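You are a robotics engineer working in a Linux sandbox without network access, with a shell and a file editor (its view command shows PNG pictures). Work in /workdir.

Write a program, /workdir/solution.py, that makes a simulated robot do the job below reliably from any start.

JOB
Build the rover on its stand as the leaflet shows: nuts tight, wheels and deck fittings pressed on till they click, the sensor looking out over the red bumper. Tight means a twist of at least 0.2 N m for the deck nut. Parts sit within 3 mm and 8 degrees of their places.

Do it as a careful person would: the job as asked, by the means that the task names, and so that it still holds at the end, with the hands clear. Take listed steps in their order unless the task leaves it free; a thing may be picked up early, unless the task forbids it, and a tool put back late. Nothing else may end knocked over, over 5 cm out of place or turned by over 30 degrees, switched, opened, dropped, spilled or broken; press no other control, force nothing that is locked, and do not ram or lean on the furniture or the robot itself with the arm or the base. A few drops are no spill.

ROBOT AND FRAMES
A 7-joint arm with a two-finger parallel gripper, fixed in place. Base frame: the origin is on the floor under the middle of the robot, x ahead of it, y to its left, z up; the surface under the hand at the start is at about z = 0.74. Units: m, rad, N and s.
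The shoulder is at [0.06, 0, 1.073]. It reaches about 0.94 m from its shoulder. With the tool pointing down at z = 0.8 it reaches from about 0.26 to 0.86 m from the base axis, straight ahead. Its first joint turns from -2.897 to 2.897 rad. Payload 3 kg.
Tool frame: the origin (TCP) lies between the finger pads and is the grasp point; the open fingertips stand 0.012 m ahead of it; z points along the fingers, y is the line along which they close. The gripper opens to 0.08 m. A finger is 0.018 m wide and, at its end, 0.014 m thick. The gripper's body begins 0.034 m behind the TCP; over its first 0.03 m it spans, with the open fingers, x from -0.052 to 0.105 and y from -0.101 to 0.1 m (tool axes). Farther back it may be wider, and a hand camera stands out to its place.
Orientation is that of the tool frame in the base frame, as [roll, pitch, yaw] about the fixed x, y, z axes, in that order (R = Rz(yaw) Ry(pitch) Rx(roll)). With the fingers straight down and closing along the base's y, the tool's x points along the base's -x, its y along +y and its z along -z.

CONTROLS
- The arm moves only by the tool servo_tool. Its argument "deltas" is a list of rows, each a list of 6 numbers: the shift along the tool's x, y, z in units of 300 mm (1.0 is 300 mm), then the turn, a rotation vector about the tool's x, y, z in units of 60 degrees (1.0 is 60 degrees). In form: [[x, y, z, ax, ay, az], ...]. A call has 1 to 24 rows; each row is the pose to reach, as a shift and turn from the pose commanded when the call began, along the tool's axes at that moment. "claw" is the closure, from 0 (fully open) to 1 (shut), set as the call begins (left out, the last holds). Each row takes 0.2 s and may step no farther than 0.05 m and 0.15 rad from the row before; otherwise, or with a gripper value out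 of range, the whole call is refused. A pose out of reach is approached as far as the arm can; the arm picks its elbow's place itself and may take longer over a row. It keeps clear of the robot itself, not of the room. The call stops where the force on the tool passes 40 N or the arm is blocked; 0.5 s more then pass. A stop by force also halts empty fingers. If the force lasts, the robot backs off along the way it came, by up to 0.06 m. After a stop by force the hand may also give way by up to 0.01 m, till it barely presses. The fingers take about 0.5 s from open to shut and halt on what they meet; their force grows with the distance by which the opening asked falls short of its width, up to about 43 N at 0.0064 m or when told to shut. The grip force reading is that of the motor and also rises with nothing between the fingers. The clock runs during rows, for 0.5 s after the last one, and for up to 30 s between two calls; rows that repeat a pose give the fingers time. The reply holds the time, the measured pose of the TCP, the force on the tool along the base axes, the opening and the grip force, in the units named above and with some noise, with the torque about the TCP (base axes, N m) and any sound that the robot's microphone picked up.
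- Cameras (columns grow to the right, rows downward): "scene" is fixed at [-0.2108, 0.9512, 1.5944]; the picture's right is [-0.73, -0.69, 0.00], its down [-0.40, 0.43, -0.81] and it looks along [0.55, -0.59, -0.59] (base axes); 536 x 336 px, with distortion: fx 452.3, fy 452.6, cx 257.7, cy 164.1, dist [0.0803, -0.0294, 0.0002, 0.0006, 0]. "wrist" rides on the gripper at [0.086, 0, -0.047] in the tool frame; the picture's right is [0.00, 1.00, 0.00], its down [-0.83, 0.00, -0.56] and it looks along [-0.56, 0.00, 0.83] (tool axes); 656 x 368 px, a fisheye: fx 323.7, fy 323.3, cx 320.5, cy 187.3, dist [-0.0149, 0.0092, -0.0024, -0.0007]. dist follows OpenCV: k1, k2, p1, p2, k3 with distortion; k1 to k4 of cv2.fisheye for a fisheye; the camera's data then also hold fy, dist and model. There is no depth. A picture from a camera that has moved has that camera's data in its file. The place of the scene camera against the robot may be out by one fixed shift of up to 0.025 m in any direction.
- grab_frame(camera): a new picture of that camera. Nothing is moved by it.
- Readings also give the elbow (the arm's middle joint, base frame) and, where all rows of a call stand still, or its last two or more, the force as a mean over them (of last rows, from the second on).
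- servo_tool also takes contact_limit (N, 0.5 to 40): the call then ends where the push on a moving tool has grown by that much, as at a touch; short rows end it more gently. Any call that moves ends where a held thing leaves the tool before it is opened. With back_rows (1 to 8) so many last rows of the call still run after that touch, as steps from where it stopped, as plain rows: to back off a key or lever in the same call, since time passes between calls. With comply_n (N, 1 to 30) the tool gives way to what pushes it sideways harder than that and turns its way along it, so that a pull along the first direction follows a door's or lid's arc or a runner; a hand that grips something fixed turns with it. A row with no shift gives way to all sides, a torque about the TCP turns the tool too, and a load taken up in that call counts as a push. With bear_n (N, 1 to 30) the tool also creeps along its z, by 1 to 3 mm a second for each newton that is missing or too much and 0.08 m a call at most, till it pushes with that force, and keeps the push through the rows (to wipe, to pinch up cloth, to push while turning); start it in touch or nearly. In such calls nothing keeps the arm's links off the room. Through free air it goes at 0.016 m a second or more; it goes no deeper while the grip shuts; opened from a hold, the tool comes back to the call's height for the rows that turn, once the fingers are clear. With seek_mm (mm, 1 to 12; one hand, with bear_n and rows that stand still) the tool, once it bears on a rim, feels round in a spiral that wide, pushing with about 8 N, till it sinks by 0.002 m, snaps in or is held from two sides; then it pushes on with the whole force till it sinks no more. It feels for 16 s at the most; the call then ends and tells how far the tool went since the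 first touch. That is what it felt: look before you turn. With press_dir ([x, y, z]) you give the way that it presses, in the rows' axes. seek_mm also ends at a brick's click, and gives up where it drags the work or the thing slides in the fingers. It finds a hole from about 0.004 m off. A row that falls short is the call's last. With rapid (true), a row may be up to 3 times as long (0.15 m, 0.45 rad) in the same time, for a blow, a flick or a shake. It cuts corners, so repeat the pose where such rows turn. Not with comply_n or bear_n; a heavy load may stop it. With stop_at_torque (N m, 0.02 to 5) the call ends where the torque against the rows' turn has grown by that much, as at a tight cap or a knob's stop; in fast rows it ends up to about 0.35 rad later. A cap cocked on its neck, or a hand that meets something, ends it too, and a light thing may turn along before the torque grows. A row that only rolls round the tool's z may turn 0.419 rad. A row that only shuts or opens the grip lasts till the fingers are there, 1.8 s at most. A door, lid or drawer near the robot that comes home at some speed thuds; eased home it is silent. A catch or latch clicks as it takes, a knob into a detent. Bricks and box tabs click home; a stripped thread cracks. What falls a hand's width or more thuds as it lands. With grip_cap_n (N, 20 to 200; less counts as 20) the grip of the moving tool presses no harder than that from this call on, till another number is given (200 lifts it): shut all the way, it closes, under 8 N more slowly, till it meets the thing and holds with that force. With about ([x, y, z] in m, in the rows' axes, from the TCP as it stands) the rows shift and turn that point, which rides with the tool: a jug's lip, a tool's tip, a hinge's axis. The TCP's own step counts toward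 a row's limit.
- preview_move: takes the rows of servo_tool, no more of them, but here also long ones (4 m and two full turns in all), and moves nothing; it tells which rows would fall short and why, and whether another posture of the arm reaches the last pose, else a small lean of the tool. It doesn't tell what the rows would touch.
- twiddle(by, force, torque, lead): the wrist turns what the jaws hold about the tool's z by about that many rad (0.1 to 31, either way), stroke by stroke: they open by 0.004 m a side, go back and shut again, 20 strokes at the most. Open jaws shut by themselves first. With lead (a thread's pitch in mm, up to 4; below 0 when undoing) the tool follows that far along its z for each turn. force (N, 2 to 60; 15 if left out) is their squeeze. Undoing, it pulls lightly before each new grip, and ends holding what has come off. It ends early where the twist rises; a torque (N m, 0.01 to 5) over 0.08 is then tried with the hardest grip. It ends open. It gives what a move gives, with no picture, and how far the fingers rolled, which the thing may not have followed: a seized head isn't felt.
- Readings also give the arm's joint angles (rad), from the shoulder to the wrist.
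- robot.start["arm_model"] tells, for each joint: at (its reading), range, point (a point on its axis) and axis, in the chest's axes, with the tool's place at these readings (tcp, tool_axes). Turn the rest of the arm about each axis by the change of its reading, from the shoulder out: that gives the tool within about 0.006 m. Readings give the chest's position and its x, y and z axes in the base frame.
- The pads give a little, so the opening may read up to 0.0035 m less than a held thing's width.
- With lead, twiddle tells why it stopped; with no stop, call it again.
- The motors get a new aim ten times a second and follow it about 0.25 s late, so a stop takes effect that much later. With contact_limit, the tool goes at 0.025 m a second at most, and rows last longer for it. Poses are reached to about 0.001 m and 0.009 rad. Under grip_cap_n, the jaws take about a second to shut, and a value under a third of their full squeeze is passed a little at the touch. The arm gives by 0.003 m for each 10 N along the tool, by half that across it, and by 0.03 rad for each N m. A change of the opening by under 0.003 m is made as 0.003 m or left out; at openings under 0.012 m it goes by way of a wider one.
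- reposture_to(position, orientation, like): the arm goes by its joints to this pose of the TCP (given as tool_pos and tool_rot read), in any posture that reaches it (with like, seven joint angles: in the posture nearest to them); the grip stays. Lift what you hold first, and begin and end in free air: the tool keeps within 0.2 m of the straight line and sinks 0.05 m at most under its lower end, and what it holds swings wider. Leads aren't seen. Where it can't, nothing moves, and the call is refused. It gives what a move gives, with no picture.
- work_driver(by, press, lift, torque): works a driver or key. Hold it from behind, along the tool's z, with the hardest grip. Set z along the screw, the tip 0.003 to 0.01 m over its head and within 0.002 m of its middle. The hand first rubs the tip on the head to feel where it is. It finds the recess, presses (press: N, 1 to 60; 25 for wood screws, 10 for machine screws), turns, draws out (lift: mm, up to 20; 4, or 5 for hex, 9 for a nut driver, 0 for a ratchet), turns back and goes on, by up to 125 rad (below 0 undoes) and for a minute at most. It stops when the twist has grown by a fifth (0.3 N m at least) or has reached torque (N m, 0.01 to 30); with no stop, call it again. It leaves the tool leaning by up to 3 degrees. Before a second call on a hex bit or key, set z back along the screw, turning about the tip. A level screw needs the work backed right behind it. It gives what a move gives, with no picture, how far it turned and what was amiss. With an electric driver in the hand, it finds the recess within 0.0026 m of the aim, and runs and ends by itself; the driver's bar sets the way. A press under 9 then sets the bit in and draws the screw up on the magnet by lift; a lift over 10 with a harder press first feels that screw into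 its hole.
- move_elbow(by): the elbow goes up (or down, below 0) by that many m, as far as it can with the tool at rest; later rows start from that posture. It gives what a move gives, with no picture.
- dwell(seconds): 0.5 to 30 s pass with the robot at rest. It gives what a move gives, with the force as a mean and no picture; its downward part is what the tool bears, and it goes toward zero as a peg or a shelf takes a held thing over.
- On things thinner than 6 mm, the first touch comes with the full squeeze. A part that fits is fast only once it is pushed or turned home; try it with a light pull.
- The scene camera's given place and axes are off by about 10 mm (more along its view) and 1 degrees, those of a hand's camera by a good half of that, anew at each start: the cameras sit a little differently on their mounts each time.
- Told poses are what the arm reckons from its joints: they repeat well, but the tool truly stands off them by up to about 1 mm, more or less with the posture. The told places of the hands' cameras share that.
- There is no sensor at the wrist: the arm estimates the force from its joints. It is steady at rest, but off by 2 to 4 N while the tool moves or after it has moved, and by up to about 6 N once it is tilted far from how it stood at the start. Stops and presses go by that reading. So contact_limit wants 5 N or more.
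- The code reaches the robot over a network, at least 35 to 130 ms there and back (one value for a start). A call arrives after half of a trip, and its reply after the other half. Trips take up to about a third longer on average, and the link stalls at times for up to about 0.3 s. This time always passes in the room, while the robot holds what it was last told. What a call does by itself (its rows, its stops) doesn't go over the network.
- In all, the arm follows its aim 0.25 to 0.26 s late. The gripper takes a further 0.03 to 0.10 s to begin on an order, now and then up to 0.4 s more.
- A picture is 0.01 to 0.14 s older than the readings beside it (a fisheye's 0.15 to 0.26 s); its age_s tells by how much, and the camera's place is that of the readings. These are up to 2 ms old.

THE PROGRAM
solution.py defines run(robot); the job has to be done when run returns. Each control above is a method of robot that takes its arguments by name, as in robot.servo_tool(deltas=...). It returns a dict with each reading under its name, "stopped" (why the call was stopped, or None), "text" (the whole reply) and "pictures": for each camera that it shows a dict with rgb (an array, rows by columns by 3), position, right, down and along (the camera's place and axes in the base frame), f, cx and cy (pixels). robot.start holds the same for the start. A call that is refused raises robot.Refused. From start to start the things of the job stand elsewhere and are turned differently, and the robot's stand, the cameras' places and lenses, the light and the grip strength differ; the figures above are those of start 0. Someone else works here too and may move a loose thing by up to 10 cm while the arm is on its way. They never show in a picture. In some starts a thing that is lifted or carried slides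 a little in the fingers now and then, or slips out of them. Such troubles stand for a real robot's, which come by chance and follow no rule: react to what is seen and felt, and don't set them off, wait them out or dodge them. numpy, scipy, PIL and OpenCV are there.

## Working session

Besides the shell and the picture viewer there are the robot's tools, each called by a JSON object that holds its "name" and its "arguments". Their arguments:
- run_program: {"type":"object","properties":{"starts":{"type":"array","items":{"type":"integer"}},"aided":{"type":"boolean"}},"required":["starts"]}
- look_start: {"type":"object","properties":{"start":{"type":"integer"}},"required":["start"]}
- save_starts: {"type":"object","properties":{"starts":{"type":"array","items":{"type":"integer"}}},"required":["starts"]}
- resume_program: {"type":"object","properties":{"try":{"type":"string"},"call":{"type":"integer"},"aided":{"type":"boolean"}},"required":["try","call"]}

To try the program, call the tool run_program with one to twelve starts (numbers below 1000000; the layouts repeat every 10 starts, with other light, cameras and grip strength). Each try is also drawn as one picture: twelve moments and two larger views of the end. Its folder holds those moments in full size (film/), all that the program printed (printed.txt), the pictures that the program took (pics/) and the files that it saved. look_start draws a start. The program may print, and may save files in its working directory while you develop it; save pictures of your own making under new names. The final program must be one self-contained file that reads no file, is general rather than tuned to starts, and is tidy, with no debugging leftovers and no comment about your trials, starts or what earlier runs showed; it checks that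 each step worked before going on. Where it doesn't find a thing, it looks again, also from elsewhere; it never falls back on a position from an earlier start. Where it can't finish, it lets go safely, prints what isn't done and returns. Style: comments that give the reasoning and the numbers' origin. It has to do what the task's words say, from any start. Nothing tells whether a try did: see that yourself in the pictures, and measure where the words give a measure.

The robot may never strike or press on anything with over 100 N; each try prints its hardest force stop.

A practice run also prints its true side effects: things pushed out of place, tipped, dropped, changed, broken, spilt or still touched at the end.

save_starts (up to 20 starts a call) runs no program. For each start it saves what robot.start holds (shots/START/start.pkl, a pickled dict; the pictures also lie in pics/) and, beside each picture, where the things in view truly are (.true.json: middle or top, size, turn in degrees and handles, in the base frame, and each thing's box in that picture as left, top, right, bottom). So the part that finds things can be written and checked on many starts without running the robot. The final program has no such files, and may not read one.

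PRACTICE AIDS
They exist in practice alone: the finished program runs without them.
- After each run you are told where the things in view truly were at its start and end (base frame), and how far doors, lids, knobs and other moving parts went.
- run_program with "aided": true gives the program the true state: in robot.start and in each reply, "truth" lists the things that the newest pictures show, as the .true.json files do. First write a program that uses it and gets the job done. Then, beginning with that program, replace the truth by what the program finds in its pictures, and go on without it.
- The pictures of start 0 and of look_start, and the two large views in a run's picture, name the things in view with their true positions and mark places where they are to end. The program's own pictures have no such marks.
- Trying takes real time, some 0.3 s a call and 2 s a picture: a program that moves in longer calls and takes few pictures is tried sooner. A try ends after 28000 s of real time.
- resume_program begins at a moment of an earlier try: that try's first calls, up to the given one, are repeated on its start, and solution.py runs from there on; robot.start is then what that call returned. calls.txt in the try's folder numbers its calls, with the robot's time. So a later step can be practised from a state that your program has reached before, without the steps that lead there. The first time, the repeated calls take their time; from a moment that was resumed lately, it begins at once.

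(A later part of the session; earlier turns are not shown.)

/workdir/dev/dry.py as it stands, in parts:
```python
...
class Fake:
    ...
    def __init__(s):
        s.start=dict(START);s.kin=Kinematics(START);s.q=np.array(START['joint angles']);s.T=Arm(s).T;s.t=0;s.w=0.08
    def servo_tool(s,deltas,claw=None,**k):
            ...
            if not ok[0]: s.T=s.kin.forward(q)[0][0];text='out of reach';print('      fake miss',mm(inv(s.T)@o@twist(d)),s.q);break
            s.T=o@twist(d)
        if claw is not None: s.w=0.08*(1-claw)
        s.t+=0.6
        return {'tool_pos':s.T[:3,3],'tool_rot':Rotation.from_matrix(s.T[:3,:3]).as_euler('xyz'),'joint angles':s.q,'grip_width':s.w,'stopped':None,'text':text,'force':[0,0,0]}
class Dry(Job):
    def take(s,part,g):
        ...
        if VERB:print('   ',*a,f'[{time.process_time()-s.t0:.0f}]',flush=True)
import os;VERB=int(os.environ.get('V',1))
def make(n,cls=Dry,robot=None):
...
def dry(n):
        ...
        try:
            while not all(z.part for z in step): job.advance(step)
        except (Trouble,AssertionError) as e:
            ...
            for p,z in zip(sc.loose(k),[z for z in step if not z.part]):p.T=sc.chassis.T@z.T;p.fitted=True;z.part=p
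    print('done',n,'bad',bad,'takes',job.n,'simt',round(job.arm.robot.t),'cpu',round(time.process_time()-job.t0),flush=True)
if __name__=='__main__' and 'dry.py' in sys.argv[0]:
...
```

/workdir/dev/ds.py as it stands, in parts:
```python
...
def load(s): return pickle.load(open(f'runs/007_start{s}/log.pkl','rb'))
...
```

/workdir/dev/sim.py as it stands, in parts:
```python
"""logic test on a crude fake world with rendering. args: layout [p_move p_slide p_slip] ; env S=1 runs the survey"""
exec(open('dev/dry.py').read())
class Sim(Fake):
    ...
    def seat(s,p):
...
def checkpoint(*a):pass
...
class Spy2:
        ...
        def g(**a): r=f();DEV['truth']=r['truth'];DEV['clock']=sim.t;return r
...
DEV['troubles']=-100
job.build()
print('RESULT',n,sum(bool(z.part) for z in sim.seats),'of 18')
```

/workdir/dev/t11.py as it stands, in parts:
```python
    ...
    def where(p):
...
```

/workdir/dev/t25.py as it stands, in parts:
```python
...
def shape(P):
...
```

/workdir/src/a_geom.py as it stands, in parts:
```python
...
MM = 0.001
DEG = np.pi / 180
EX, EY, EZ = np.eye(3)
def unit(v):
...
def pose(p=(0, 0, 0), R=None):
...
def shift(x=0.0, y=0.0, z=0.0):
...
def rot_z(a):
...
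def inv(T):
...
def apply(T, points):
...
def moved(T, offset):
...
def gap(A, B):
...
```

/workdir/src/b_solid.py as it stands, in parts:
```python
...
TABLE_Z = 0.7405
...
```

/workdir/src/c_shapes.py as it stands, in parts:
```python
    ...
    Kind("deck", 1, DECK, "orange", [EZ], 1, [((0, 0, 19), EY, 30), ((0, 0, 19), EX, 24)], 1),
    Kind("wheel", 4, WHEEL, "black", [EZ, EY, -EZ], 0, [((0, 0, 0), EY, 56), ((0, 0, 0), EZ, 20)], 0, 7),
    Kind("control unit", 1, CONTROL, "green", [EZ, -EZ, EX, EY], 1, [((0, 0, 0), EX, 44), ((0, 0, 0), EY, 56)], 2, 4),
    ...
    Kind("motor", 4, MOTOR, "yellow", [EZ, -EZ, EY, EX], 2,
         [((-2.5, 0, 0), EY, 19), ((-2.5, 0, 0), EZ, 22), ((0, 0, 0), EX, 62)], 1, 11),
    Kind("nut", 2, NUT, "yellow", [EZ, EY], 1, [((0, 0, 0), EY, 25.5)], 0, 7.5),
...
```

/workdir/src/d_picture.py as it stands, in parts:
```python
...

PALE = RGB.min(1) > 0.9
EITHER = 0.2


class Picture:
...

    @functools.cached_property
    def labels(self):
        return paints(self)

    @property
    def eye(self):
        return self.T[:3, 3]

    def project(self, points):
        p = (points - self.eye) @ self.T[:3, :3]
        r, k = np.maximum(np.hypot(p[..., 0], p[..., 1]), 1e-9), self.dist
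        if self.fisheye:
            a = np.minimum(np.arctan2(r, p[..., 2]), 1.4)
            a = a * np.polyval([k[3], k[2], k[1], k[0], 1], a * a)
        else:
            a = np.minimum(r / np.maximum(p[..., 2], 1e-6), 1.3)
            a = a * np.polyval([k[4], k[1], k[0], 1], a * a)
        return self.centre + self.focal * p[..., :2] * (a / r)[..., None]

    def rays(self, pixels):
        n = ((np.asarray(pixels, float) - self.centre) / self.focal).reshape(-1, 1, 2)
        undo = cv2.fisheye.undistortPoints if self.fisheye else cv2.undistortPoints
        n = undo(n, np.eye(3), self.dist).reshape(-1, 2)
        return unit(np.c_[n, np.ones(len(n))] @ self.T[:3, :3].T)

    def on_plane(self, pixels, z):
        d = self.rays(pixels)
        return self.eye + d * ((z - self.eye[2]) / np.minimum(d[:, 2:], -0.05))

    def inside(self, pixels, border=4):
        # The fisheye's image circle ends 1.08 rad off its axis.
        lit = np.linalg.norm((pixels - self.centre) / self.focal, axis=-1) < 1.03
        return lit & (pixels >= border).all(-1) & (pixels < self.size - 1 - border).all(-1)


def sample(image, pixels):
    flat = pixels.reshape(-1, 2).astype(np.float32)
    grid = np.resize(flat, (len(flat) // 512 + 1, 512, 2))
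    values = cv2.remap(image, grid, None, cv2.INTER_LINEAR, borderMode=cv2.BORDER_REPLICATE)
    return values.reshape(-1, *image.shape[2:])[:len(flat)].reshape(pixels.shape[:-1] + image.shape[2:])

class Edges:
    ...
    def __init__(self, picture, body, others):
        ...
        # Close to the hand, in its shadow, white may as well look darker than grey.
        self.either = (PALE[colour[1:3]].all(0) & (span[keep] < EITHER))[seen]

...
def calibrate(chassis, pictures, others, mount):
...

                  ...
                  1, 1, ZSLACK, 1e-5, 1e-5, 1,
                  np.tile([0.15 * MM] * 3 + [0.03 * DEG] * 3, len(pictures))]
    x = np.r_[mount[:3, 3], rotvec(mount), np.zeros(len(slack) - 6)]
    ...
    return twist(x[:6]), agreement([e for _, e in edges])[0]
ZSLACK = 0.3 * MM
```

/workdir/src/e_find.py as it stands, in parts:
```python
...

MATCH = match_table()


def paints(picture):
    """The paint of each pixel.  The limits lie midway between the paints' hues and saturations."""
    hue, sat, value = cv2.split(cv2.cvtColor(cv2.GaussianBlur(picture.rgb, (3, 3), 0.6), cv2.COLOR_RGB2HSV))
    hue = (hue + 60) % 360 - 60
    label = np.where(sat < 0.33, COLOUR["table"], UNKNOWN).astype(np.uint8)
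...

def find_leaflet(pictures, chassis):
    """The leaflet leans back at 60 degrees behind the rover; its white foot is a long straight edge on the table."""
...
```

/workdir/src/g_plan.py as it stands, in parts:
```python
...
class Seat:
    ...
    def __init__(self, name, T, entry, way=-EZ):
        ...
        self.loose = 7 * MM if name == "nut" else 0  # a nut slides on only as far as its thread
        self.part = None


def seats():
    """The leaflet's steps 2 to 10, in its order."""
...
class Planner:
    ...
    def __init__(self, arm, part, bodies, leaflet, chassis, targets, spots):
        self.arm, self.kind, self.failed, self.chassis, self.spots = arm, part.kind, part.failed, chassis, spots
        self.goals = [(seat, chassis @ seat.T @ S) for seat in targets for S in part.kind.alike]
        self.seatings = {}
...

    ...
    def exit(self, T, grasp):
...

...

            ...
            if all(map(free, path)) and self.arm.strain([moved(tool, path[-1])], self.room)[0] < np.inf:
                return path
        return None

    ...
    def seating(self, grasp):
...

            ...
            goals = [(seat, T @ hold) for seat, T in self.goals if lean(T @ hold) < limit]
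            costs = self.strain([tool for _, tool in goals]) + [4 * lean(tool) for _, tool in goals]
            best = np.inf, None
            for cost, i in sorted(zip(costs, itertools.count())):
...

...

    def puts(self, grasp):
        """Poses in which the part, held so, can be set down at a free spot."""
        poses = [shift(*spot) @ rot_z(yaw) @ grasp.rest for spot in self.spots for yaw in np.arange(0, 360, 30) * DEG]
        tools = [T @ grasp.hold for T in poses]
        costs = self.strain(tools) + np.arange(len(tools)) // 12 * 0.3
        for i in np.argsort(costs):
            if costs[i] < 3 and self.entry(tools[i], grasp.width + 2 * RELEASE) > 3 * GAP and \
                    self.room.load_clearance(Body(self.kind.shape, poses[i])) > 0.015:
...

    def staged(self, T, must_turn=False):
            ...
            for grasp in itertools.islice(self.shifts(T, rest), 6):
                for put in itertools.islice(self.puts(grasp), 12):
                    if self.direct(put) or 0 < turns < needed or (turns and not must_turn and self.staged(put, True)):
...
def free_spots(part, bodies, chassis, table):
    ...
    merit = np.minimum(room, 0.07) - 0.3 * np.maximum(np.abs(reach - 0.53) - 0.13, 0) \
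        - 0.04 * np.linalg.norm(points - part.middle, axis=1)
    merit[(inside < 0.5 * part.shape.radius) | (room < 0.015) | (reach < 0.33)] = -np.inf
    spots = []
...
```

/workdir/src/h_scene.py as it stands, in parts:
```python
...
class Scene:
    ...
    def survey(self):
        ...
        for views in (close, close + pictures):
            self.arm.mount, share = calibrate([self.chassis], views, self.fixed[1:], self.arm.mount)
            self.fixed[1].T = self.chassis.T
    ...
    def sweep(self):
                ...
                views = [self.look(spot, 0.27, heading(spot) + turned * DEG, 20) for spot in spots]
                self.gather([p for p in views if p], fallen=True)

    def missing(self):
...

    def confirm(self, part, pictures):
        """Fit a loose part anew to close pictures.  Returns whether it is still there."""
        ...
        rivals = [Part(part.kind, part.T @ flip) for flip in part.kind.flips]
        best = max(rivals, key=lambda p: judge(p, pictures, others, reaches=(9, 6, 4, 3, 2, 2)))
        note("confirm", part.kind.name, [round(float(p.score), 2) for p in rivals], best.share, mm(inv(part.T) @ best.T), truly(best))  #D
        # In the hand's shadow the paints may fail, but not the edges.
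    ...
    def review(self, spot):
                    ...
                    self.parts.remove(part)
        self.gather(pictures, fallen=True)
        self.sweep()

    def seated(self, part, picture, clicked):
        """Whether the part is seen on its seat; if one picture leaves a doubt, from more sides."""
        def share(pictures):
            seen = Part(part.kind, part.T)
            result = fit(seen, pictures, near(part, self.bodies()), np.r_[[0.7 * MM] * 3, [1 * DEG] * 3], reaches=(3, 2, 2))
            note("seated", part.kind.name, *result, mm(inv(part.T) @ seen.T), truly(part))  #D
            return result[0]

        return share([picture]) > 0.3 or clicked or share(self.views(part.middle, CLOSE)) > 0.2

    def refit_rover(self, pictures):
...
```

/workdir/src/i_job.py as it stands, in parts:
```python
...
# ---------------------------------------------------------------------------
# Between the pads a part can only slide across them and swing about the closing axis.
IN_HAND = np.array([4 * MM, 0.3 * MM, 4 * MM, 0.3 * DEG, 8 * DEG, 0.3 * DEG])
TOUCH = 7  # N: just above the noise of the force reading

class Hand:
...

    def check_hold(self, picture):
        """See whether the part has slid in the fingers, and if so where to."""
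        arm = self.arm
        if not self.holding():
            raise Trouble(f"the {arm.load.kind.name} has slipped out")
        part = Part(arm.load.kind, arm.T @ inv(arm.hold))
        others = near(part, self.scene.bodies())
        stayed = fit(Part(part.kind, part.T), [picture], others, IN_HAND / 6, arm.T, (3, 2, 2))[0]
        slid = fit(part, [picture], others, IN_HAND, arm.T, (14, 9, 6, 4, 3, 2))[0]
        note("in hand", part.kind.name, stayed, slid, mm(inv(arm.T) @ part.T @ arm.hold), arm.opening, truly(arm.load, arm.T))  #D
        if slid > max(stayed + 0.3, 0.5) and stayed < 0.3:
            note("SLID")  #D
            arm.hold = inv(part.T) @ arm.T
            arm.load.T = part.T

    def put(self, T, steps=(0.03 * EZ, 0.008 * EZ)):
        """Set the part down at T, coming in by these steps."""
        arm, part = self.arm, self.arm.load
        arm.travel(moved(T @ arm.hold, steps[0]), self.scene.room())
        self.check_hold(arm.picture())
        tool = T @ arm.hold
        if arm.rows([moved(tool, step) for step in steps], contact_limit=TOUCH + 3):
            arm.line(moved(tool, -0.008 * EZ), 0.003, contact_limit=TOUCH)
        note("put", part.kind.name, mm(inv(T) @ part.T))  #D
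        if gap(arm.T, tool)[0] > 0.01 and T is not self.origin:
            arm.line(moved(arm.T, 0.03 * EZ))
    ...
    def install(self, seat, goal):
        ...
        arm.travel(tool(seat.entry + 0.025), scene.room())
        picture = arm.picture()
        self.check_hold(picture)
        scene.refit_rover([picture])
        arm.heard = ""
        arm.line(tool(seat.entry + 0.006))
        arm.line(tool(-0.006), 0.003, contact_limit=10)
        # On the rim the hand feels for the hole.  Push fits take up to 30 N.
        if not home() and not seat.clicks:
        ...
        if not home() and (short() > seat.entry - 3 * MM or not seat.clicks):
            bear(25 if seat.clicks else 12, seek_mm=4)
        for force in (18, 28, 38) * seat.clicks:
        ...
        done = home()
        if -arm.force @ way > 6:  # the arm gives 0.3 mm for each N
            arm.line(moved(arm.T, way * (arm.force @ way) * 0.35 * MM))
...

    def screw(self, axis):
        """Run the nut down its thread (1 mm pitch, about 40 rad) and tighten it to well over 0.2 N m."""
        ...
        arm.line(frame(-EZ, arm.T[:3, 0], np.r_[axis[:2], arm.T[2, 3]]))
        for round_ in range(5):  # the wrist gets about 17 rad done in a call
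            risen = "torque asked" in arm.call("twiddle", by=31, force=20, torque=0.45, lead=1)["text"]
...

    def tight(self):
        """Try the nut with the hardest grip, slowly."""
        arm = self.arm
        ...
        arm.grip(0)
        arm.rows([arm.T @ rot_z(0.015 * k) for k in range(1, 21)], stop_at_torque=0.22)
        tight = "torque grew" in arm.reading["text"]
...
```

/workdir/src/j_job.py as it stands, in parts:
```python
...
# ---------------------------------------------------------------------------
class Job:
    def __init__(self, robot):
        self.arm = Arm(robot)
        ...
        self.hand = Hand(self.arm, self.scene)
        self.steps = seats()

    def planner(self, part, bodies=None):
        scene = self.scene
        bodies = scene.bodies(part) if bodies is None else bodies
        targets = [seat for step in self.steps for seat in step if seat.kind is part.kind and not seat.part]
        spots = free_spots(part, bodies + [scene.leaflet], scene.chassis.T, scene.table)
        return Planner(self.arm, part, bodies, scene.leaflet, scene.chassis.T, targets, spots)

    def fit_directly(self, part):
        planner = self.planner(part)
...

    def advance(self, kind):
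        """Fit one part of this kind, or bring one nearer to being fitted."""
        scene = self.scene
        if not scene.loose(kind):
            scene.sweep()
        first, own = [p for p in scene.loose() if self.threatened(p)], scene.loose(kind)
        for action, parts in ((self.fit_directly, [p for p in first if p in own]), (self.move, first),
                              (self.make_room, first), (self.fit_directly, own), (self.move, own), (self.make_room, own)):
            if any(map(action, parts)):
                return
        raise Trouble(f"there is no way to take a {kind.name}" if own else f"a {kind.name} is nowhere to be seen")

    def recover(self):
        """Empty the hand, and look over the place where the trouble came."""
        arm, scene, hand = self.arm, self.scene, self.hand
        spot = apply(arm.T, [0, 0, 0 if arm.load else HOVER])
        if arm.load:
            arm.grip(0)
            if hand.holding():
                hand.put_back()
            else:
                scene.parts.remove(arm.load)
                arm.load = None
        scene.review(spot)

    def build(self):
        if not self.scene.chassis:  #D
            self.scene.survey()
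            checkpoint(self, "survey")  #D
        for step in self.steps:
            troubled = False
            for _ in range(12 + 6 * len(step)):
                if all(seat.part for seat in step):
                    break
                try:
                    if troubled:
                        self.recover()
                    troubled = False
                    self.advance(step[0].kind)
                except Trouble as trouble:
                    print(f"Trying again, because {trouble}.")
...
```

```bash
cd /workdir; python3 - <<'E'
p='src/d_picture.py'; s=open(p).read()
s=s.replace('ZSLACK = 0.3 * MM\n','').replace('ZSLACK','0.15 * MM').replace('EITHER = 0.2\n','').replace('span[keep] < EITHER','span[keep] < 0.2')
s=s.replace("PALE = RGB.min(1) > 0.9\n","PALE = RGB.min(1) > 0.9  # the whites and greys\n")
open(p,'w').write(s)

p='src/e_find.py'; s=open(p).read()
new='''@functools.cache
def surface(kind):
    """About 200 points all over a kind, from its middle, with their normals and paints."""
    random, middle, rows = np.random.default_rng(0), 2 * EZ, []
    body = Body(kind.shape, pose(middle - kind.shape.middle))
    for along in unit(random.normal(size=(60, 3))):
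        eye = middle - along
        rays = unit(along + random.uniform(-1, 1, (40, 2)) @ frame(along, EX)[:3, :2].T * kind.shape.radius)
        depth, colour, normal, owner = cast([body], eye, rays)
        rows.append(np.c_[eye + rays * depth[:, None] - middle, normal, colour][owner[:, 0] == 0])
    rows = random.permutation(np.vstack(rows))[:200]
    colour = rows[:, 6].astype(int)
    return rows[:, :3], rows[:, 3:6], np.where(colour == COLOUR["white"], COLOUR["steel"], colour)


class Backdrop:
    """What a picture would show, at every third pixel, if there were only the known bodies."""

    def __init__(self, picture, known):
        self.picture = picture
        self.pixels = np.dstack(np.meshgrid(*(np.arange(0, n, 3) for n in picture.size)))
        self.rays = picture.rays(self.pixels).reshape(*self.pixels.shape[:2], 3)
        depth, colour, _, _ = cast(known, picture.eye, self.rays.reshape(-1, 3))
        self.depth, self.colour = depth.reshape(self.rays.shape[:2]), colour.reshape(self.rays.shape[:2])

    def unexplained(self, kind):
        """Where a paint of this kind shows that is not expected: the points on the backdrop, and the rays to them."""
        seen = look_up(self.picture.labels, self.pixels)
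        own = (seen == kind.key) | (seen == COLOUR["table"]) & (kind.key == COLOUR["white"])
        odd = cv2.erode((own & (BACK[self.colour, seen] <= 0)).astype(np.uint8), np.ones((2, 2), np.uint8)) > 0
        return np.c_[self.picture.eye + self.rays[odd] * self.depth[odd, None], self.rays[odd]]

    def gain(self, points, normals, colour):
        """How much better the picture is explained by each of these sets of surface points."""
        view = self.picture.eye - points
        span, pixels = np.linalg.norm(view, axis=-1), self.picture.project(points)
        seen = look_up(self.picture.labels, pixels)
        shown = np.maximum((normals * view).sum(-1) / span, 0) * (span < look_up(self.depth, pixels / 3) + 3 * MM)
        return (shown * (MATCH[colour, seen] - BACK[look_up(self.colour, pixels / 3), seen])).sum(-1)


# A part that leans on something may be any way round.
ASKEW = np.r_[[4 * MM] * 3, [8 * DEG] * 3]


def rummage(kind, pictures, known, spot):
    """Look near the spot for a part that has fallen on something, so that neither its height nor its lie is known.

    Random poses in front of the unexplained patches are improved step by step; the best is returned, or None."""
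    backdrops, random = [Backdrop(p, known) for p in pictures], np.random.default_rng(0)
    patches = np.vstack([b.unexplained(kind) for b in backdrops])
    patches = patches[np.linalg.norm(patches[:, :2] - spot[:2], axis=1) < 0.2]
    if len(patches) < 4:
        return None
    (points, normals, colour), size = surface(kind), kind.shape.radius

    def gain(R, p):
        at, facing = points @ R.transpose(0, 2, 1) + p[:, None], normals @ R.transpose(0, 2, 1)
        sunk = np.maximum(TABLE_Z - at[..., 2].min(1) - 2 * MM, 0)
        return sum(b.gain(at, facing, colour) for b in backdrops) - 5 * sunk / MM

    def jolts(n, angle):
        return Rotation.from_rotvec(random.normal(0, angle, (n, 3))).as_matrix()

    n = 2400
    lies = np.array([rot_z(a * DEG) @ rest for rest in kind.rests for a in range(0, 360, 10)])[:, :3, :3]
    picks = random.choice(patches, n)
    R = jolts(n, 0.3) @ random.choice(lies, n)
    p = picks[:, :3] - picks[:, 3:] * random.uniform(0, size + 0.01, (n, 1)) + random.normal(0, 0.3 * size, (n, 3))
    value = gain(R, p)
    for stage, keep in enumerate((100, 60, 60, 40, 40, 24, 24, 16, 16, 12)):
        best, brood, scale = np.argsort(-value)[:keep], 900 // keep, 0.8 ** stage
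        R, p = np.repeat(R[best], brood, 0), np.repeat(p[best], brood, 0)
        child = np.arange(len(p)) % brood > 0  # the first of each brood is the parent itself
        R[child] = jolts(child.sum(), 0.25 * scale) @ R[child]
        p[child] += random.normal(0, (0.1 * size + 2 * MM) * scale, (child.sum(), 3))
        value = gain(R, p).reshape(keep, brood)
        best = np.arange(keep) * brood + value.argmax(1)
        R, p, value = R[best], p[best], value.max(1)
    parts = [Part(kind, pose(p[i], R[i]) @ pose(-kind.shape.middle) @ flip)
             for i in np.argsort(-value)[:5] if value[i] > 0 for flip in kind.flips]
    return max(parts, key=lambda part: judge(part, pictures, known, ASKEW, reaches=(9, 6, 4, 3, 2, 2)), default=None)


def find_leaflet('''
s=s.replace('def find_leaflet(',new)
s=s.replace('''MATCH = match_table()
''','''MATCH = match_table()
# The same for what lies behind a part.  The table may be in shade or in the sun.
BACK = MATCH.copy()
BACK[COLOUR["table"], :UNKNOWN] = -1
BACK[COLOUR["table"], [COLOUR["table"], COLOUR["white"], COLOUR["black"]]] = 0.3, 0, 0
BACK[COLOUR["white"], COLOUR["table"]] = BACK[COLOUR["steel"], COLOUR["table"]] = 0.3
''')
open(p,'w').write(s)

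p='src/g_plan.py'; s=open(p).read()
s=s.replace('''        self.part = None

''','''        self.part = None
        self.tries = 0

''',1)
s=s.replace('''        self.goals = [(seat, chassis''','''        self.place = part.middle
        self.goals = [(seat, chassis''')
s=s.replace('''                return path
''','''                return path[:-2] if way is EZ else path  # from 33 mm up, the way across takes over
''')
s=s.replace('''            costs = self.strain([tool for _, tool in goals]) + [4 * lean(tool) for _, tool in goals]
''','''            costs = self.strain([tool for _, tool in goals]) + \\
                [4 * lean(tool) + 8 * np.linalg.norm(tool[:2, 3] - self.place[:2]) for _, tool in goals]
''')
s=s.replace('''    def puts(self, grasp):
        """Poses in which the part, held so, can be set down at a free spot."""
        poses = [shift(*spot) @ rot_z(yaw) @ grasp.rest for spot in self.spots for yaw in np.arange(0, 360, 30) * DEG]
        tools = [T @ grasp.hold for T in poses]
        costs = self.strain(tools) + np.arange(len(tools)) // 12 * 0.3
        for i in np.argsort(costs):
            if costs[i] < 3 and''','''    def puts(self, start, grasp):
        """Poses in which the part, taken so from the start, can be set down at a free spot; the short ways first."""
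        poses = [shift(*spot) @ rot_z(yaw) @ grasp.rest for spot in self.spots for yaw in np.arange(0, 360, 30) * DEG]
        tools = [T @ grasp.hold for T in poses]
        costs = self.strain(tools) + np.arange(len(tools)) // 12 * 0.3
        for i in np.argsort(costs + [0.5 * gap(start, T)[1] for T in poses]):
            if costs[i] < 3 and''')
s=s.replace("self.puts(grasp), 12)","self.puts(T, grasp), 12)")
s=s.replace('''        - 0.04 * np.linalg.norm(points - part.middle, axis=1)
''','''        + 0.3 * np.minimum(inside, 0.08) - 0.08 * np.linalg.norm(points - part.middle, axis=1)
''')
open(p,'w').write(s)

p='src/c_shapes.py'; s=open(p).read()
s=s.replace("((0, 0, 0), EZ, 20)], 0, 7)","((0, 0, 0), EZ, 20)], 0, 5)").replace("((0, 0, 0), EX, 62)], 1, 11)","((0, 0, 0), EX, 62)], 1, 9)")
open(p,'w').write(s)
E
grep -n "rise" src/c_shapes.py
```

```text
89:    rise   how many mm above the grip's point to hold it, so that the fingertips clear its seat."""
91:    def __init__(self, name, count, shape, key, ups, usual, grips, fold, rise=0):
93:        self.fold, self.rise = fold, rise * MM
```

```bash
cd /workdir; python3 - <<'E'
p='src/h_scene.py'; s=open(p).read()
s=s.replace("calibrate([self.chassis], views,","calibrate(self.chassis, views,")
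s=s.replace('''                self.gather([p for p in views if p], fallen=True)
''','''                views = [p for p in views if p]
                self.gather(views, fallen=True)
                for spot in spots[::3]:
                    self.gather_askew(views, spot)
''')
s=s.replace('''    def confirm(self, part, pictures):''','''    def gather_askew(self, pictures, spot):
        """Add a missing part that lies on or against something near the spot, if close looks bear it out."""
        for kind in self.missing():
            known = self.bodies() + [self.leaflet]
            views = [p for p in pictures if np.linalg.norm(p.eye - spot) < 0.45 and p.inside(p.project(spot))]
            part = rummage(kind, views[:5], known, spot) if views else None
            note("askew", kind.name, part and (part.score, part.share, part.middle))  #D
            if part and part.score > 0.12:
                views = self.views(part.middle, CLOSE - 0.03, (0, 75, -75))
                again = rummage(kind, views, known, part.middle) if len(views) > 1 else None
                judge(part, views, known, ASKEW, reaches=(9, 6, 4, 3, 2, 2))
                part = again if again and again.score > part.score else part
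                note("askew close", part.score, part.share, mm(part.T), truly(part))  #D
                if len(views) > 1 and part.score > 0.8 * FAIR:
                    part.vouched = True
                    self.parts.append(part)

    def confirm(self, part, pictures):''')
s=s.replace('''        best = max(rivals, key=lambda p: judge(p, pictures, others, reaches=(9, 6, 4, 3, 2, 2)))
''','''        # Some views hardly tell a part from its flipped self; then what was seen before stands.
        best = max(rivals, key=lambda p: judge(p, pictures, others, reaches=(9, 6, 4, 3, 2, 2)) + 0.07 * (p is rivals[0]))
''')
s=s.replace('''        self.gather(pictures, fallen=True)
        self.sweep()

    def seated(self, part, picture, clicked):''','''        self.gather(pictures, fallen=True)
        self.gather_askew(pictures, spot)
        if self.missing() and np.linalg.norm(spot - self.chassis.middle) < 0.3:
            pictures = self.views(self.chassis.middle, 0.25, (0, 90, -90))
            self.gather(pictures, fallen=True)
            self.gather_askew(pictures, self.chassis.middle)
        self.sweep()

    def seated(self, part):''')
s=s.replace('''        return share([picture]) > 0.3 or clicked or share(self.views(part.middle, CLOSE)) > 0.2
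''','''        return share([self.arm.picture()]) > 0.3 or share(self.views(part.middle, CLOSE)) > 0.2
''')
open(p,'w').write(s)

p='src/i_job.py'; s=open(p).read()
s=s.replace('''# Between the pads a part can only slide across them and swing about the closing axis.
IN_HAND = np.array([4 * MM, 0.3 * MM, 4 * MM, 0.3 * DEG, 8 * DEG, 0.3 * DEG])
''','''# How well the camera places a part between the pads, in the tool's axes.
IN_HAND = np.array([1.2 * MM, 0.8 * MM, 1 * MM, 0.3 * DEG, 2 * DEG, 0.3 * DEG])
''')
a=s.index('    def check_hold(');b=s.index('    def put(')
s=s[:a]+'''    def check_hold(self, picture):
        """See whether the part has slid down between the pads, and allow for that."""
        arm, part = self.arm, self.arm.load
        others, trials = near(part, self.scene.bodies()), []
        for drop in np.array([0, 3, 5, 7, 9, 11]) * MM:
            seen = Part(part.kind, moved(part.T, -drop * EZ))
            trials.append((fit(seen, [picture], others, IN_HAND, arm.T, (4, 3, 2, 2))[0], (part.middle - seen.middle)[2]))
        share, drop = max(trials)
        note("in hand", part.kind.name, trials[0][0], share, drop / MM, arm.opening, truly(arm.load, arm.T))  #D
        if share > 0.42 and drop > 2.2 * MM:  # a chance match stays under 0.4; the camera is good to 2 mm
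            note("SLID")  #D
            part.T = moved(part.T, -drop * EZ)
            arm.hold = inv(part.T) @ arm.T

'''+s[b:]
s=s.replace('''    def put(self, T, steps=(0.03 * EZ, 0.008 * EZ)):
        """Set the part down at T, coming in by these steps."""''','''    def put(self, T, steps=(0.033 * EZ, 0.012 * EZ)):
        """Set the part down at T, coming in by these steps.  It may hang up to 12 mm lower than it was taken."""''')
s=s.replace('''        self.check_hold(arm.picture())
        tool = T @ arm.hold
''','''        tool = T @ arm.hold
''')
s=s.replace('''        if gap(arm.T, tool)[0] > 0.01 and T is not self.origin:''','''        if not self.holding():
            raise Trouble(f"the {part.kind.name} has slipped out")
        if gap(arm.T, tool)[0] > 0.012 and T is not self.origin:''')
s=s.replace('''        picture = arm.picture()
        self.check_hold(picture)
        scene.refit_rover([picture])
        arm.heard = ""
        arm.line(tool(seat.entry + 0.006))
        arm.line(tool(-0.006), 0.003, contact_limit=10)
''','''        picture = arm.picture()
        self.check_hold(picture)
        scene.refit_rover([picture])
        arm.heard, seat.tries = "", seat.tries + 1
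        if arm.line(tool(seat.entry + 0.011)) and self.holding():
            arm.line(tool(-0.006), 0.003, contact_limit=10)
''')
s=s.replace("seek_mm=4)","seek_mm=4 if seat.tries == 1 else 6)")
a=s.index('        if -arm.force @ way > 6:');b=s.index('    def screw(')
s=s[:a]+'''        self.ease(way)
        # A push fit that has gone part of the way on is not pulled off again: the rover would come with it.
        if not done and short() > seat.entry - 3 * MM:
            arm.line(tool(seat.entry + 0.025))
            raise Trouble(f"the {name} did not find its seat")
        part.T = chassis.T @ goal
        self.finish(seat, part, done)

    def ease(self, way):
        """Take the push off.  The arm gives 0.3 mm for each N."""
        if -self.arm.force @ way > 6:
            self.arm.line(moved(self.arm.T, way * (self.arm.force @ way) * 0.35 * MM))

    def rescue(self, seat, part, tool, short, width):
        """Finish a part that lies on its own seat, this far short of home.  `tool` would hold it once it is home."""
        arm = self.arm
        way = self.scene.chassis.T[:3, :3] @ seat.way
        tool = moved(tool, -way * short)
        arm.travel(tool @ shift(z=-HOVER), self.scene.room(), width + 2 * RELEASE)
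        if seat.loose:
            arm.line(tool, 0.005, contact_limit=TOUCH + 3)
            arm.grip(0)
        part.T = moved(part.T, way * short)
        self.finish(seat, part, False)

    def finish(self, seat, part, home):
        """Screw or press home what is not yet, leave it, and check that it sits."""
        arm, scene = self.arm, self.scene
        part.fitted, seat.part = True, part
        try:
            if seat.loose:
                self.screw(part.T[:3, 3])
            if arm.load or seat.loose:
                self.release(RELEASE)
            if not (home or self.press(seat) if seat.clicks else scene.seated(part)):
                raise Trouble(f"the {part.kind.name} does not sit on its seat")
        except Trouble:
            seat.part = arm.load = None
            scene.parts.remove(part)
            raise
        if part.kind.name in ("nut", "wheel"):  # these turn or shove the rover in its stand
            scene.refit_rover(scene.views(scene.chassis.middle, CLOSE, (0,)))

    def press(self, seat):
        """Push a part home with the tips of the shut fingers.  Returns whether it clicked or was home already."""
        arm, part = self.arm, seat.part
        way = self.scene.chassis.T[:3, :3] @ seat.way
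        back = part.T[:3, 3] + way * (apply(part.T, part.shape.points - 0) - part.T[:3, 3]).dot(way).min()
        # On a wheel's cap it is the edge of the fingertips that bears, so the hand leans out by 11 degrees.
        tool = frame(0.2 * way - EZ, way * np.sign(arm.T[:3, 0] @ way) if abs(way[2]) < 0.5 else arm.T[:3, 0], back)
        tool = tool @ shift(-9 * MM * round(tool[:3, 0] @ way), 0, -12 * MM)
        start = moved(tool, -way * (seat.entry + 0.01))
        arm.travel(start, self.scene.room(), 0)
        arm.heard = ""
        for force in (20, 38):
            if "snap" not in arm.heard:
                arm.line(moved(tool, 0.016 * way), 0.002, contact_limit=force)
        self.ease(way)
        short = (tool[:3, 3] - arm.T[:3, 3]) @ way
        note("pressed", short / MM, arm.heard)  #D
        arm.line(start)
        return "snap" in arm.heard or short < 1 * MM

'''+s[b:]
s=s.replace("part.shape.points - 0","part.shape.points")
a=s.index('        for round_ in range(5)');b=s.index('    def tight(')
s=s[:a]+'''        for call in range(6):  # the wrist gets about 17 rad done in a call
            risen = "stopped" in arm.call("twiddle", by=31, force=20, torque=0.45, lead=1)["text"]
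            if (risen or call >= 2) and self.tight():
                return
        print("The twist of a nut could not be felt to rise; it was turned till the pads slipped.")

'''+s[b:]
s=s.replace('''        """Try the nut with the hardest grip, slowly."""''','''        """Whether the nut, tried slowly with the hardest grip, stands up to 0.22 N m within 0.15 rad."""''')
s=s.replace("for k in range(1, 21)], stop_at_torque","for k in range(1, 11)], stop_at_torque")
open(p,'w').write(s)
E
grep -h twiddle runs/015_*/log.txt | grep -o "'stopped[^']*'" | sed 's/[0-9.]\+/N/' | sort | uniq -c; python3 - <<'E'
import pickle
r=pickle.load(open('/workdir/runs/015_start100/s0209.pkl','rb')) if 0 else None
import glob
f=sorted(glob.glob('/workdir/runs/015_start100/s0*.pkl'))[12]
print(pickle.load(open(f,'rb'))['reading']['text'])
E
```

```text
      6 'stopped: it turns too hard, or the strokes slip, at about N N m'
      5 'stopped: the twist at the wrist rose to the torque asked for'
clock: 356.4
tool_pos: [0.4561, 0.1803, 0.9026]
tool_rot: [-3.138, -0.037, 3.135]
force: [0.0, -1.1, -0.6]
mean force: [0.03, -1.14, -0.55]
wrist_torque: [0.08, 0.04, 0.2]
grip_width: 0.0367
grasp_force: 0.2
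joint angles: [0.337, -0.019, 0.089, 2.587, 0.024, 0.607, 0.412]
elbow: [0.1299, 0.0321, 1.3903]
chest position: [0.0, -0.0, 1.0729]
chest axes: [[1.0, 0.0, 0.0], [0.0, 1.0, 0.0], [0.0, 0.0, 1.0]]
```

```bash
cd /workdir; python3 - <<'E'
p='src/j_job.py'; s=open(p).read()
s=s.replace('''class Job:
''','''class Stuck(Exception):
    """Trying again would not help."""


class Job:
''')
s=s.replace('''    def planner(self, part, bodies=None):
        scene = self.scene
        bodies = scene.bodies(part) if bodies is None else bodies
        targets = [seat for step in self.steps for seat in step if seat.kind is part.kind and not seat.part]
''','''    def free_seats(self, kind=None):
        return [seat for step in self.steps for seat in step if kind in (None, seat.kind) and not seat.part]

    def planner(self, part, bodies=None, targets=None):
        scene = self.scene
        bodies = scene.bodies(part) if bodies is None else bodies
        targets = targets or self.free_seats(part.kind)
''')
s=s.replace('''    def fit_directly(self, part):''','''    def rescue(self, part):
        """Finish a part that has come down on a seat of its own."""
        chassis = self.scene.chassis.T
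        for seat in self.free_seats(part.kind):
            offset = seat.T[:3, 3] - apply(inv(chassis), part.T[:3, 3])
            short = offset @ seat.way
            home = min((chassis @ seat.T @ S for S in part.kind.alike), key=lambda T: gap(T, part.T)[1])
            if np.linalg.norm(offset - short * seat.way) < 2.5 * MM and gap(home, part.T)[1] < 12 * DEG and \\
                    -3 * MM < short < (seat.entry - MM if seat.clicks else seat.loose + 2.5 * MM):
                planner = self.planner(part, targets=[seat])
                for grasp in filter(planner.seating, grasps(part.kind, home, (0,))):
                    note("RESCUE", part.kind.name, short / MM)  #D
                    self.hand.rescue(seat, part, home, planner.seating(grasp)[1], grasp.width)
                    return True
        return False

    def fit_directly(self, part):''')
a=s.index('    def advance(')
s=s[:a]+'''    def advance(self, kind):
        """Fit one part of this kind, or bring one nearer to being fitted."""
        scene = self.scene
        if not scene.loose(kind):
            scene.sweep()
        own = scene.loose(kind)
        if not own:
            raise Stuck(f"a {kind.name} is nowhere to be seen")
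        if any(map(self.rescue, own)):
            return
        first = [p for p in scene.loose() if self.threatened(p)]
        for action, parts in ((self.fit_directly, [p for p in first if p in own]), (self.move, first),
                              (self.make_room, first), (self.fit_directly, own), (self.move, own), (self.make_room, own)):
            if any(map(action, parts)):
                return
        self.spot = own[0].middle
        raise Trouble(f"there is no way to take a {kind.name}")

    def empty_hand(self):
        """Put back what the hand still holds.  Returns the place that it was at."""
        arm, hand = self.arm, self.hand
        spot = apply(arm.T, [0, 0, 0 if arm.load else HOVER])
        if arm.load:
            arm.grip(0)
            if hand.holding():
                hand.put_back()
            else:
                self.scene.parts.remove(arm.load)
                hand.release(RELEASE)  # the fingers may have shut on a stud
        return spot

    def do(self, step):
        """Carry out one step of the leaflet.  After a trouble, look the place over and go on from what is there."""
        troubled = False
        for _ in range(16 + 6 * len(step)):
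            if all(seat.part for seat in step):
                return
            try:
                if troubled:
                    spot = self.empty_hand()
                    self.scene.review(spot if self.spot is None else self.spot)
                troubled, self.spot = False, None
                self.advance(step[0].kind)
            except Trouble as trouble:
                print(f"Trying again, because {trouble}.")
                note("TROUBLE", trouble)  #D
                troubled = True
                DEV["troubles"] += 1  #D
                assert DEV["troubles"] < 14  #D
            checkpoint(self, step[0].kind.name)  #D
        if not all(seat.part for seat in step):
            raise Stuck(f"a {step[0].kind.name} could not be fitted")

    def stand_clear(self):
        arm, scene = self.arm, self.scene
        try:
            self.empty_hand()
        except Trouble:  # then set it down right here
            arm.line(moved(arm.T, (TABLE_Z - arm.T[2, 3]) * EZ), 0.005, contact_limit=TOUCH)
            self.hand.release(2 * RELEASE)
        if not (scene.chassis and scene.look(scene.chassis.middle, 0.3)):
            arm.line(moved(arm.T, HOVER * EZ))


def run(robot):
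    job = Job(robot)
    try:
        job.scene.survey()
        checkpoint(job, "survey")  #D
        for step in job.steps:
            job.do(step)
    except (Trouble, Stuck) as reason:
        print(f"Giving up, because {reason}.")
    job.stand_clear()
    left = [seat.kind.name for seat in job.free_seats()]
    print("Not fitted: " + ", ".join(left) + "." if left else "The rover is built.")
'''
s=s.replace('''        self.steps = seats()
''','''        self.steps = seats()
        self.spot = None  # where to look after a trouble, if not where the hand is
''')
open(p,'w').write(s)

p='src/i_job.py'; s=open(p).read()
a=s.index('    def rescue(');b=s.index('    def finish(')
s=s[:a]+'''    def rescue(self, seat, part, home, tool, width):
        """Finish a part that lies on its own seat.  At home, `tool` would hold it across this width."""
        arm = self.arm
        arm.travel(tool @ shift(z=-HOVER), self.scene.room(), width + 2 * RELEASE)
        if seat.loose:
            arm.line(moved(tool, (part.T[2, 3] - home[2, 3]) * EZ), 0.005, contact_limit=TOUCH + 3)
            arm.grip(0)
        part.T = home
        self.finish(seat, part, False)

'''+s[b:]
open(p,'w').write(s)

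p='src/z_dev.py'; s=open(p).read()
s=s.replace('''        else:
            job.build()
    except Exception:''','''        else:
            try:
                if not job.scene.chassis:
                    job.scene.survey()
                    checkpoint(job, "survey")
                for step in job.steps:
                    job.do(step)
            except (Trouble, Stuck) as reason:
                print("GIVING UP", reason)
                note("GIVING UP", reason)
            job.stand_clear()
            print("left:", [seat.kind.name for seat in job.free_seats()])
    except Exception:''')
open(p,'w').write(s)

p='dev/dry.py'; s=open(p).read()
a=s.index('class Dry(Job):');b=s.index('import os;VERB')
s=s[:a]+'''class DryHand(Hand):
    def go(s,goal,*a):
        arm=s.arm;r=arm.robot;t=r.t;r.trace=[];c=time.process_time()
        arm.travel(goal,s.scene.room(),*a);s.job.cpu=max(s.job.cpu,time.process_time()-c)
        if arm.load:
            z=[apply(T@inv(arm.hold),arm.load.shape.points)[:,2].min()-TABLE_Z for T in r.trace]
            s.job.Z+=z;return f't{r.t-t:.1f} z {np.round(np.array(z[::2])*1000).astype(int).tolist()}'
    def take(s,part,g,planner):
        arm=s.arm;s.job.n+=1
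        if s.job.n>60: raise Exception('loop')
        s.job.msg=f"{part.kind.name} at {np.round(apply(inv(s.scene.chassis.T),part.middle)[:2]*1000)} r{np.hypot(*part.middle[:2]):.2f} lean {lean(part.T@g.hold)/DEG:.0f} op+{(g.opening-g.width)*1000:.0f} w{g.width*1000:.0f} cost {g.cost:.1f}"
        tool=part.T@g.hold
        s.go(tool@shift(z=-HOVER),g.opening)
        assert arm.line(tool),'descent'
        arm.grip(g.width);arm.load,arm.hold=part,g.hold
        assert arm.rows([moved(tool,e) for e in g.exit]),'exit'
        return True
    def put(s,T):
        arm=s.arm;m=s.go(moved(T@arm.hold,0.033*EZ));assert arm.line(T@arm.hold),'put'
        s.job.say('MOVE',s.job.msg,'->',np.round(apply(inv(s.scene.chassis.T),T[:3,3])[:2]*1000),f'lean {lean(T@arm.hold)/DEG:.0f}',m)
        arm.load.T=T;arm.load=None;assert arm.line(arm.T@shift(z=-HOVER)),'back'
    def install(s,seat,goal):
        arm=s.arm;C=s.scene.chassis.T;tool=C@goal@arm.hold;part=arm.load
        m=s.go(moved(tool,-C[:3,:3]@seat.way*(seat.entry+0.025)));assert arm.line(tool),'seat'
        if VERB>1:s.job.say('fit',s.job.msg,f'lean {lean(tool)/DEG:.0f}',m)
        arm.load=None;part.T,part.fitted,seat.part=C@goal,True,part;assert arm.line(arm.T@shift(z=-HOVER)),'back'
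class Dry(Job):
    def __init__(s,r):
        Job.__init__(s,r);s.hand=DryHand(s.arm,s.scene);s.hand.job=s;s.Z=[];s.cpu=0
    def say(s,*a):
        if VERB:print('   ',*a,f'[{time.process_time()-s.t0:.0f}]',flush=True)
_note=note
def note(*a):
    if 'dry.py' not in sys.argv[0] or str(a[0]).startswith('travel'):_note(*a)
'''+s[b:]
s=s.replace("job.advance(step)","job.advance(step[0].kind)").replace("s.T=o@twist(d)\n","s.T=o@twist(d);s.trace.append(s.T)\n").replace("s.t=0;s.w=0.08","s.t=0;s.w=0.08;s.trace=[]")
s=s.replace("'cpu',round(time.process_time()-job.t0)","'cpu',round(time.process_time()-job.t0),'maxtravelcpu',round(job.cpu,1),'carry rows',len(job.Z),'z pct',np.round(np.percentile(job.Z,[25,50,75,95,100])*1000)")
open(p,'w').write(s)
p='dev/sim.py'; s=open(p).read()
s=s.replace("job.build()\n","if not job.scene.chassis: job.scene.survey()\nfor step in job.steps: job.do(step)\njob.stand_clear()\n")
open(p,'w').write(s)
E
export OMP_NUM_THREADS=1; (V=2 python3 dev/dry.py 0 > /tmp/a.txt 2>&1 &  V=2 python3 dev/dry.py 9 > /tmp/b.txt 2>&1; wait); cut -c1-250 /tmp/a.txt /tmp/b.txt
```

```text
Still running in the background as job /tmp/bash_jobs.1000/b2eb7dd3e1db (pid 5297).
```

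```bash
cut -c1-250 /tmp/a.txt /tmp/b.txt; ps aux | grep dry.py | head
```

```text
layout 0
    MOVE sensor at [58. 70.] r0.41 lean 15 op+16 w22 cost 5.9 -> [  42. -220.] lean 15 t5.4 z [53, 81, 101, 123, 100, 80, 77, 49, 39, 31, 33] [17]
    MOVE power pack at [-117. -112.] r0.64 lean 10 op+16 w58 cost 2.2 -> [-165. -135.] lean 10 t1.8 z [33, 33, 33] [19]
    fit power pack at [-165. -135.] r0.70 lean 0 op+16 w34 cost 1.4 lean 0 t4.6 z [33, 33, 48, 83, 82, 103, 106, 120, 126, 87] [21]
    fit motor at [ 144. -132.] r0.44 lean 0 op+16 w62 cost 3.1 lean 0 t7.4 z [33, 33, 33, 33, 33, 33, 58, 66, 66, 83, 83, 83, 83, 83, 85, 85] [24]
    fit motor at [ -81. -217.] r0.67 lean 0 op+16 w62 cost 3.1 lean 0 t4.0 z [33, 33, 33, 53, 88, 103, 126, 107, 85] [27]
    MOVE sensor at [  30. -240.] r0.60 lean 40 op+16 w46 cost 4.4 -> [-121. -194.] lean 46 t3.8 z [31, 34, 30, 37, 35, 34, 36, 35] [53]
    MOVE beacon at [165. -58.] r0.38 lean 15 op+16 w16 cost 1.8 -> [  42. -240.] lean 15 t2.8 z [33, 41, 39, 33, 33, 33] [97]
    MOVE beacon at [  30. -240.] r0.60 lean 35 op+16 w16 cost 5.8 -> [  60. -285.] lean 55 t3.6 z [32, 38, 36, 35, 34, 35, 29, 33] [126]
    MOVE beacon at [  60. -285.] r0.61 lean 0 op+16 w16 cost 0.3 -> [  30. -240.] lean 0 t1.4 z [33, 33] [154]
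    MOVE beacon at [  30. -240.] r0.60 lean 0 op+16 w16 cost 0.3 -> [  30. -240.] lean 0 t0.8 z [33] [184]
    MOVE beacon at [  30. -240.] r0.60 lean 0 op+16 w16 cost 0.3 -> [  30. -240.] lean 0 t0.8 z [33] [214]
    MOVE beacon at [  30. -240.] r0.60 lean 0 op+16 w16 cost 0.3 -> [  30. -240.] lean 0 t0.8 z [33] [245]
    MOVE beacon at [  30. -240.] r0.60 lean 0 op+16 w16 cost 0.3 -> [  30. -240.] lean 0 t0.8 z [33] [276]
    MOVE beacon at [  30. -240.] r0.60 lean 0 op+16 w16 cost 0.3 -> [  30. -240.] lean 0 t0.8 z [33] [307]
    MOVE beacon at [  30. -240.] r0.60 lean 0 op+16 w16 cost 0.3 -> [  30. -240.] lean 0 t0.8 z [33] [338]
    MOVE beacon at [  30. -240.] r0.60 lean 0 op+16 w16 cost 0.3 -> [  30. -240.] lean 0 t0.8 z [33] [370]
    MOVE beacon at [  30. -240.] r0.60 lean 0 op+16 w16 cost 0.3 -> [  30. -240.] lean 0 t0.8 z [33] [402]
    MOVE beacon at [  30. -240.] r0.60 lean 0 op+16 w16 cost 0.3 -> [  30. -240.] lean 0 t0.8 z [33] [434]
    MOVE beacon at [  30. -240.] r0.60 lean 0 op+16 w16 cost 0.3 -> [  30. -240.] lean 0 t0.8 z [33] [462]
    MOVE beacon at [  30. -240.] r0.60 lean 0 op+16 w16 cost 0.3 -> [  30. -240.] lean 0 t0.8 z [33] [494]
    MOVE beacon at [  30. -240.] r0.60 lean 0 op+16 w16 cost 0.3 -> [  30. -240.] lean 0 t0.8 z [33] [527]
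    MOVE beacon at [  30. -240.] r0.60 lean 0 op+16 w16 cost 0.3 -> [  30. -240.] lean 0 t0.8 z [33] [558]
layout 9
    MOVE sensor at [49. 89.] r0.62 lean 10 op+16 w43 cost 6.5 -> [ -21. -173.] lean 10 t5.4 z [53, 82, 85, 121, 102, 105, 82, 70, 40, 32, 33] [19]
    fit power pack at [-138.  -78.] r0.80 lean 0 op+16 w34 cost 1.4 lean 0 t3.4 z [51, 83, 83, 122, 126, 126, 87] [22]
    fit motor at [  75. -189.] r0.60 lean 0 op+16 w62 cost 3.1 lean 0 t5.8 z [33, 33, 33, 41, 41, 41, 66, 68, 83, 83, 84, 85] [24]
    fit motor at [  -1. -121.] r0.66 lean 0 op+16 w62 cost 4.4 lean 0 t6.6 z [33, 42, 83, 103, 103, 103, 103, 122, 126, 126, 126, 107, 97, 85] [27]
    MOVE spacer at [ 146. -184.] r0.54 lean 0 op+16 w15 cost 0.3 -> [  75. -165.] lean 0 t1.4 z [33, 33] [55]
    MOVE spacer at [  75. -165.] r0.60 lean 0 op+16 w15 cost 0.3 -> [  75. -165.] lean 0 t0.8 z [33] [87]
    MOVE spacer at [  75. -165.] r0.60 lean 0 op+16 w15 cost 0.3 -> [  75. -165.] lean 0 t0.8 z [33] [118]
    MOVE spacer at [  75. -165.] r0.60 lean 0 op+16 w15 cost 0.3 -> [  75. -165.] lean 0 t0.8 z [33] [150]
    MOVE spacer at [  75. -165.] r0.60 lean 0 op+16 w15 cost 0.3 -> [  75. -165.] lean 0 t0.8 z [33] [181]
    MOVE spacer at [  75. -165.] r0.60 lean 0 op+16 w15 cost 0.3 -> [  75. -165.] lean 0 t0.8 z [33] [213]
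    MOVE spacer at [  75. -165.] r0.60 lean 0 op+16 w15 cost 0.3 -> [  75. -165.] lean 0 t0.8 z [33] [245]
    MOVE spacer at [  75. -165.] r0.60 lean 0 op+16 w15 cost 0.3 -> [  75. -165.] lean 0 t0.8 z [33] [277]
    MOVE spacer at [  75. -165.] r0.60 lean 0 op+16 w15 cost 0.3 -> [  75. -165.] lean 0 t0.8 z [33] [309]
    MOVE spacer at [  75. -165.] r0.60 lean 0 op+16 w15 cost 0.3 -> [  75. -165.] lean 0 t0.8 z [33] [341]
    MOVE spacer at [  75. -165.] r0.60 lean 0 op+16 w15 cost 0.3 -> [  75. -165.] lean 0 t0.8 z [33] [374]
    MOVE spacer at [  75. -165.] r0.60 lean 0 op+16 w15 cost 0.3 -> [  75. -165.] lean 0 t0.8 z [33] [407]
    MOVE spacer at [  75. -165.] r0.60 lean 0 op+16 w15 cost 0.3 -> [  75. -165.] lean 0 t0.8 z [33] [441]
    MOVE spacer at [  75. -165.] r0.60 lean 0 op+16 w15 cost 0.3 -> [  75. -165.] lean 0 t0.8 z [33] [473]
    MOVE spacer at [  75. -165.] r0.60 lean 0 op+16 w15 cost 0.3 -> [  75. -165.] lean 0 t0.8 z [33] [506]
    MOVE spacer at [  75. -165.] r0.60 lean 0 op+16 w15 cost 0.3 -> [  75. -165.] lean 0 t0.8 z [33] [540]
    MOVE spacer at [  75. -165.] r0.60 lean 0 op+16 w15 cost 0.3 -> [  75. -165.] lean 0 t0.8 z [33] [572]
agent     5424  0.0  0.0   4320  2652 ?        S    15:37   0:00 grep dry.py
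```

```bash
cd /workdir; kill -- -$(cat /tmp/bash_jobs.1000/b2eb7dd3e1db/pid); cat > /tmp/t.py <<'E'
import sys; sys.argv=['x']
exec(open('dev/dry.py').read())
job=make(9);sc=job.scene;C=sc.chassis.T
for rise in (9,10,11):
    KINDS['motor'].rise=rise*MM
    for p in sc.loose(KINDS['motor']):
        pl=job.planner(p)
        gs=list(pl.takes(p.T,grasps(p.kind,p.T,(0,))))
        print(rise,np.round(p.T[2,:3]),[(round(g.width*1000),bool(pl.seating(g))) for g in gs])
    g=[g for g in grasps(p.kind,p.T,(0,)) if g.width<0.02][0]
    print([ (round(pl.entry(T@g.hold,g.width+RELEASE)*1000,1),round(lean(T@g.hold),2)) for s,T in pl.goals])
E
python3 /tmp/t.py
```

```text
9 [ 0. -0. -1.] [(19, False), (19, False), (62, True), (62, True)]
9 [0. 0. 1.] [(62, True), (62, True)]
9 [-0. -0. -1.] [(19, False), (19, False), (62, True), (62, True)]
9 [ 0. -0.  1.] [(62, True), (62, True)]
[(np.float64(0.0), np.float64(3.14)), (np.float64(0.0), np.float64(0.0)), (np.float64(0.0), np.float64(0.0)), (np.float64(0.0), np.float64(3.14))]
10 [ 0. -0. -1.] [(19, False), (19, False), (62, True), (62, True)]
10 [0. 0. 1.] [(62, True), (62, True)]
10 [-0. -0. -1.] [(19, False), (19, False), (62, True), (62, True)]
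10 [ 0. -0.  1.] [(62, True), (62, True)]
[(np.float64(0.0), np.float64(3.14)), (np.float64(0.4), np.float64(0.0)), (np.float64(0.4), np.float64(0.0)), (np.float64(0.0), np.float64(3.14))]
11 [ 0. -0. -1.] [(19, True), (19, True), (62, True), (62, True)]
11 [0. 0. 1.] [(62, True), (62, True)]
11 [-0. -0. -1.] [(19, True), (19, True), (62, True), (62, True)]
11 [ 0. -0.  1.] [(62, True), (62, True)]
[(np.float64(0.0), np.float64(3.14)), (np.float64(1.4), np.float64(0.0)), (np.float64(1.4), np.float64(0.0)), (np.float64(0.0), np.float64(3.14))]
```

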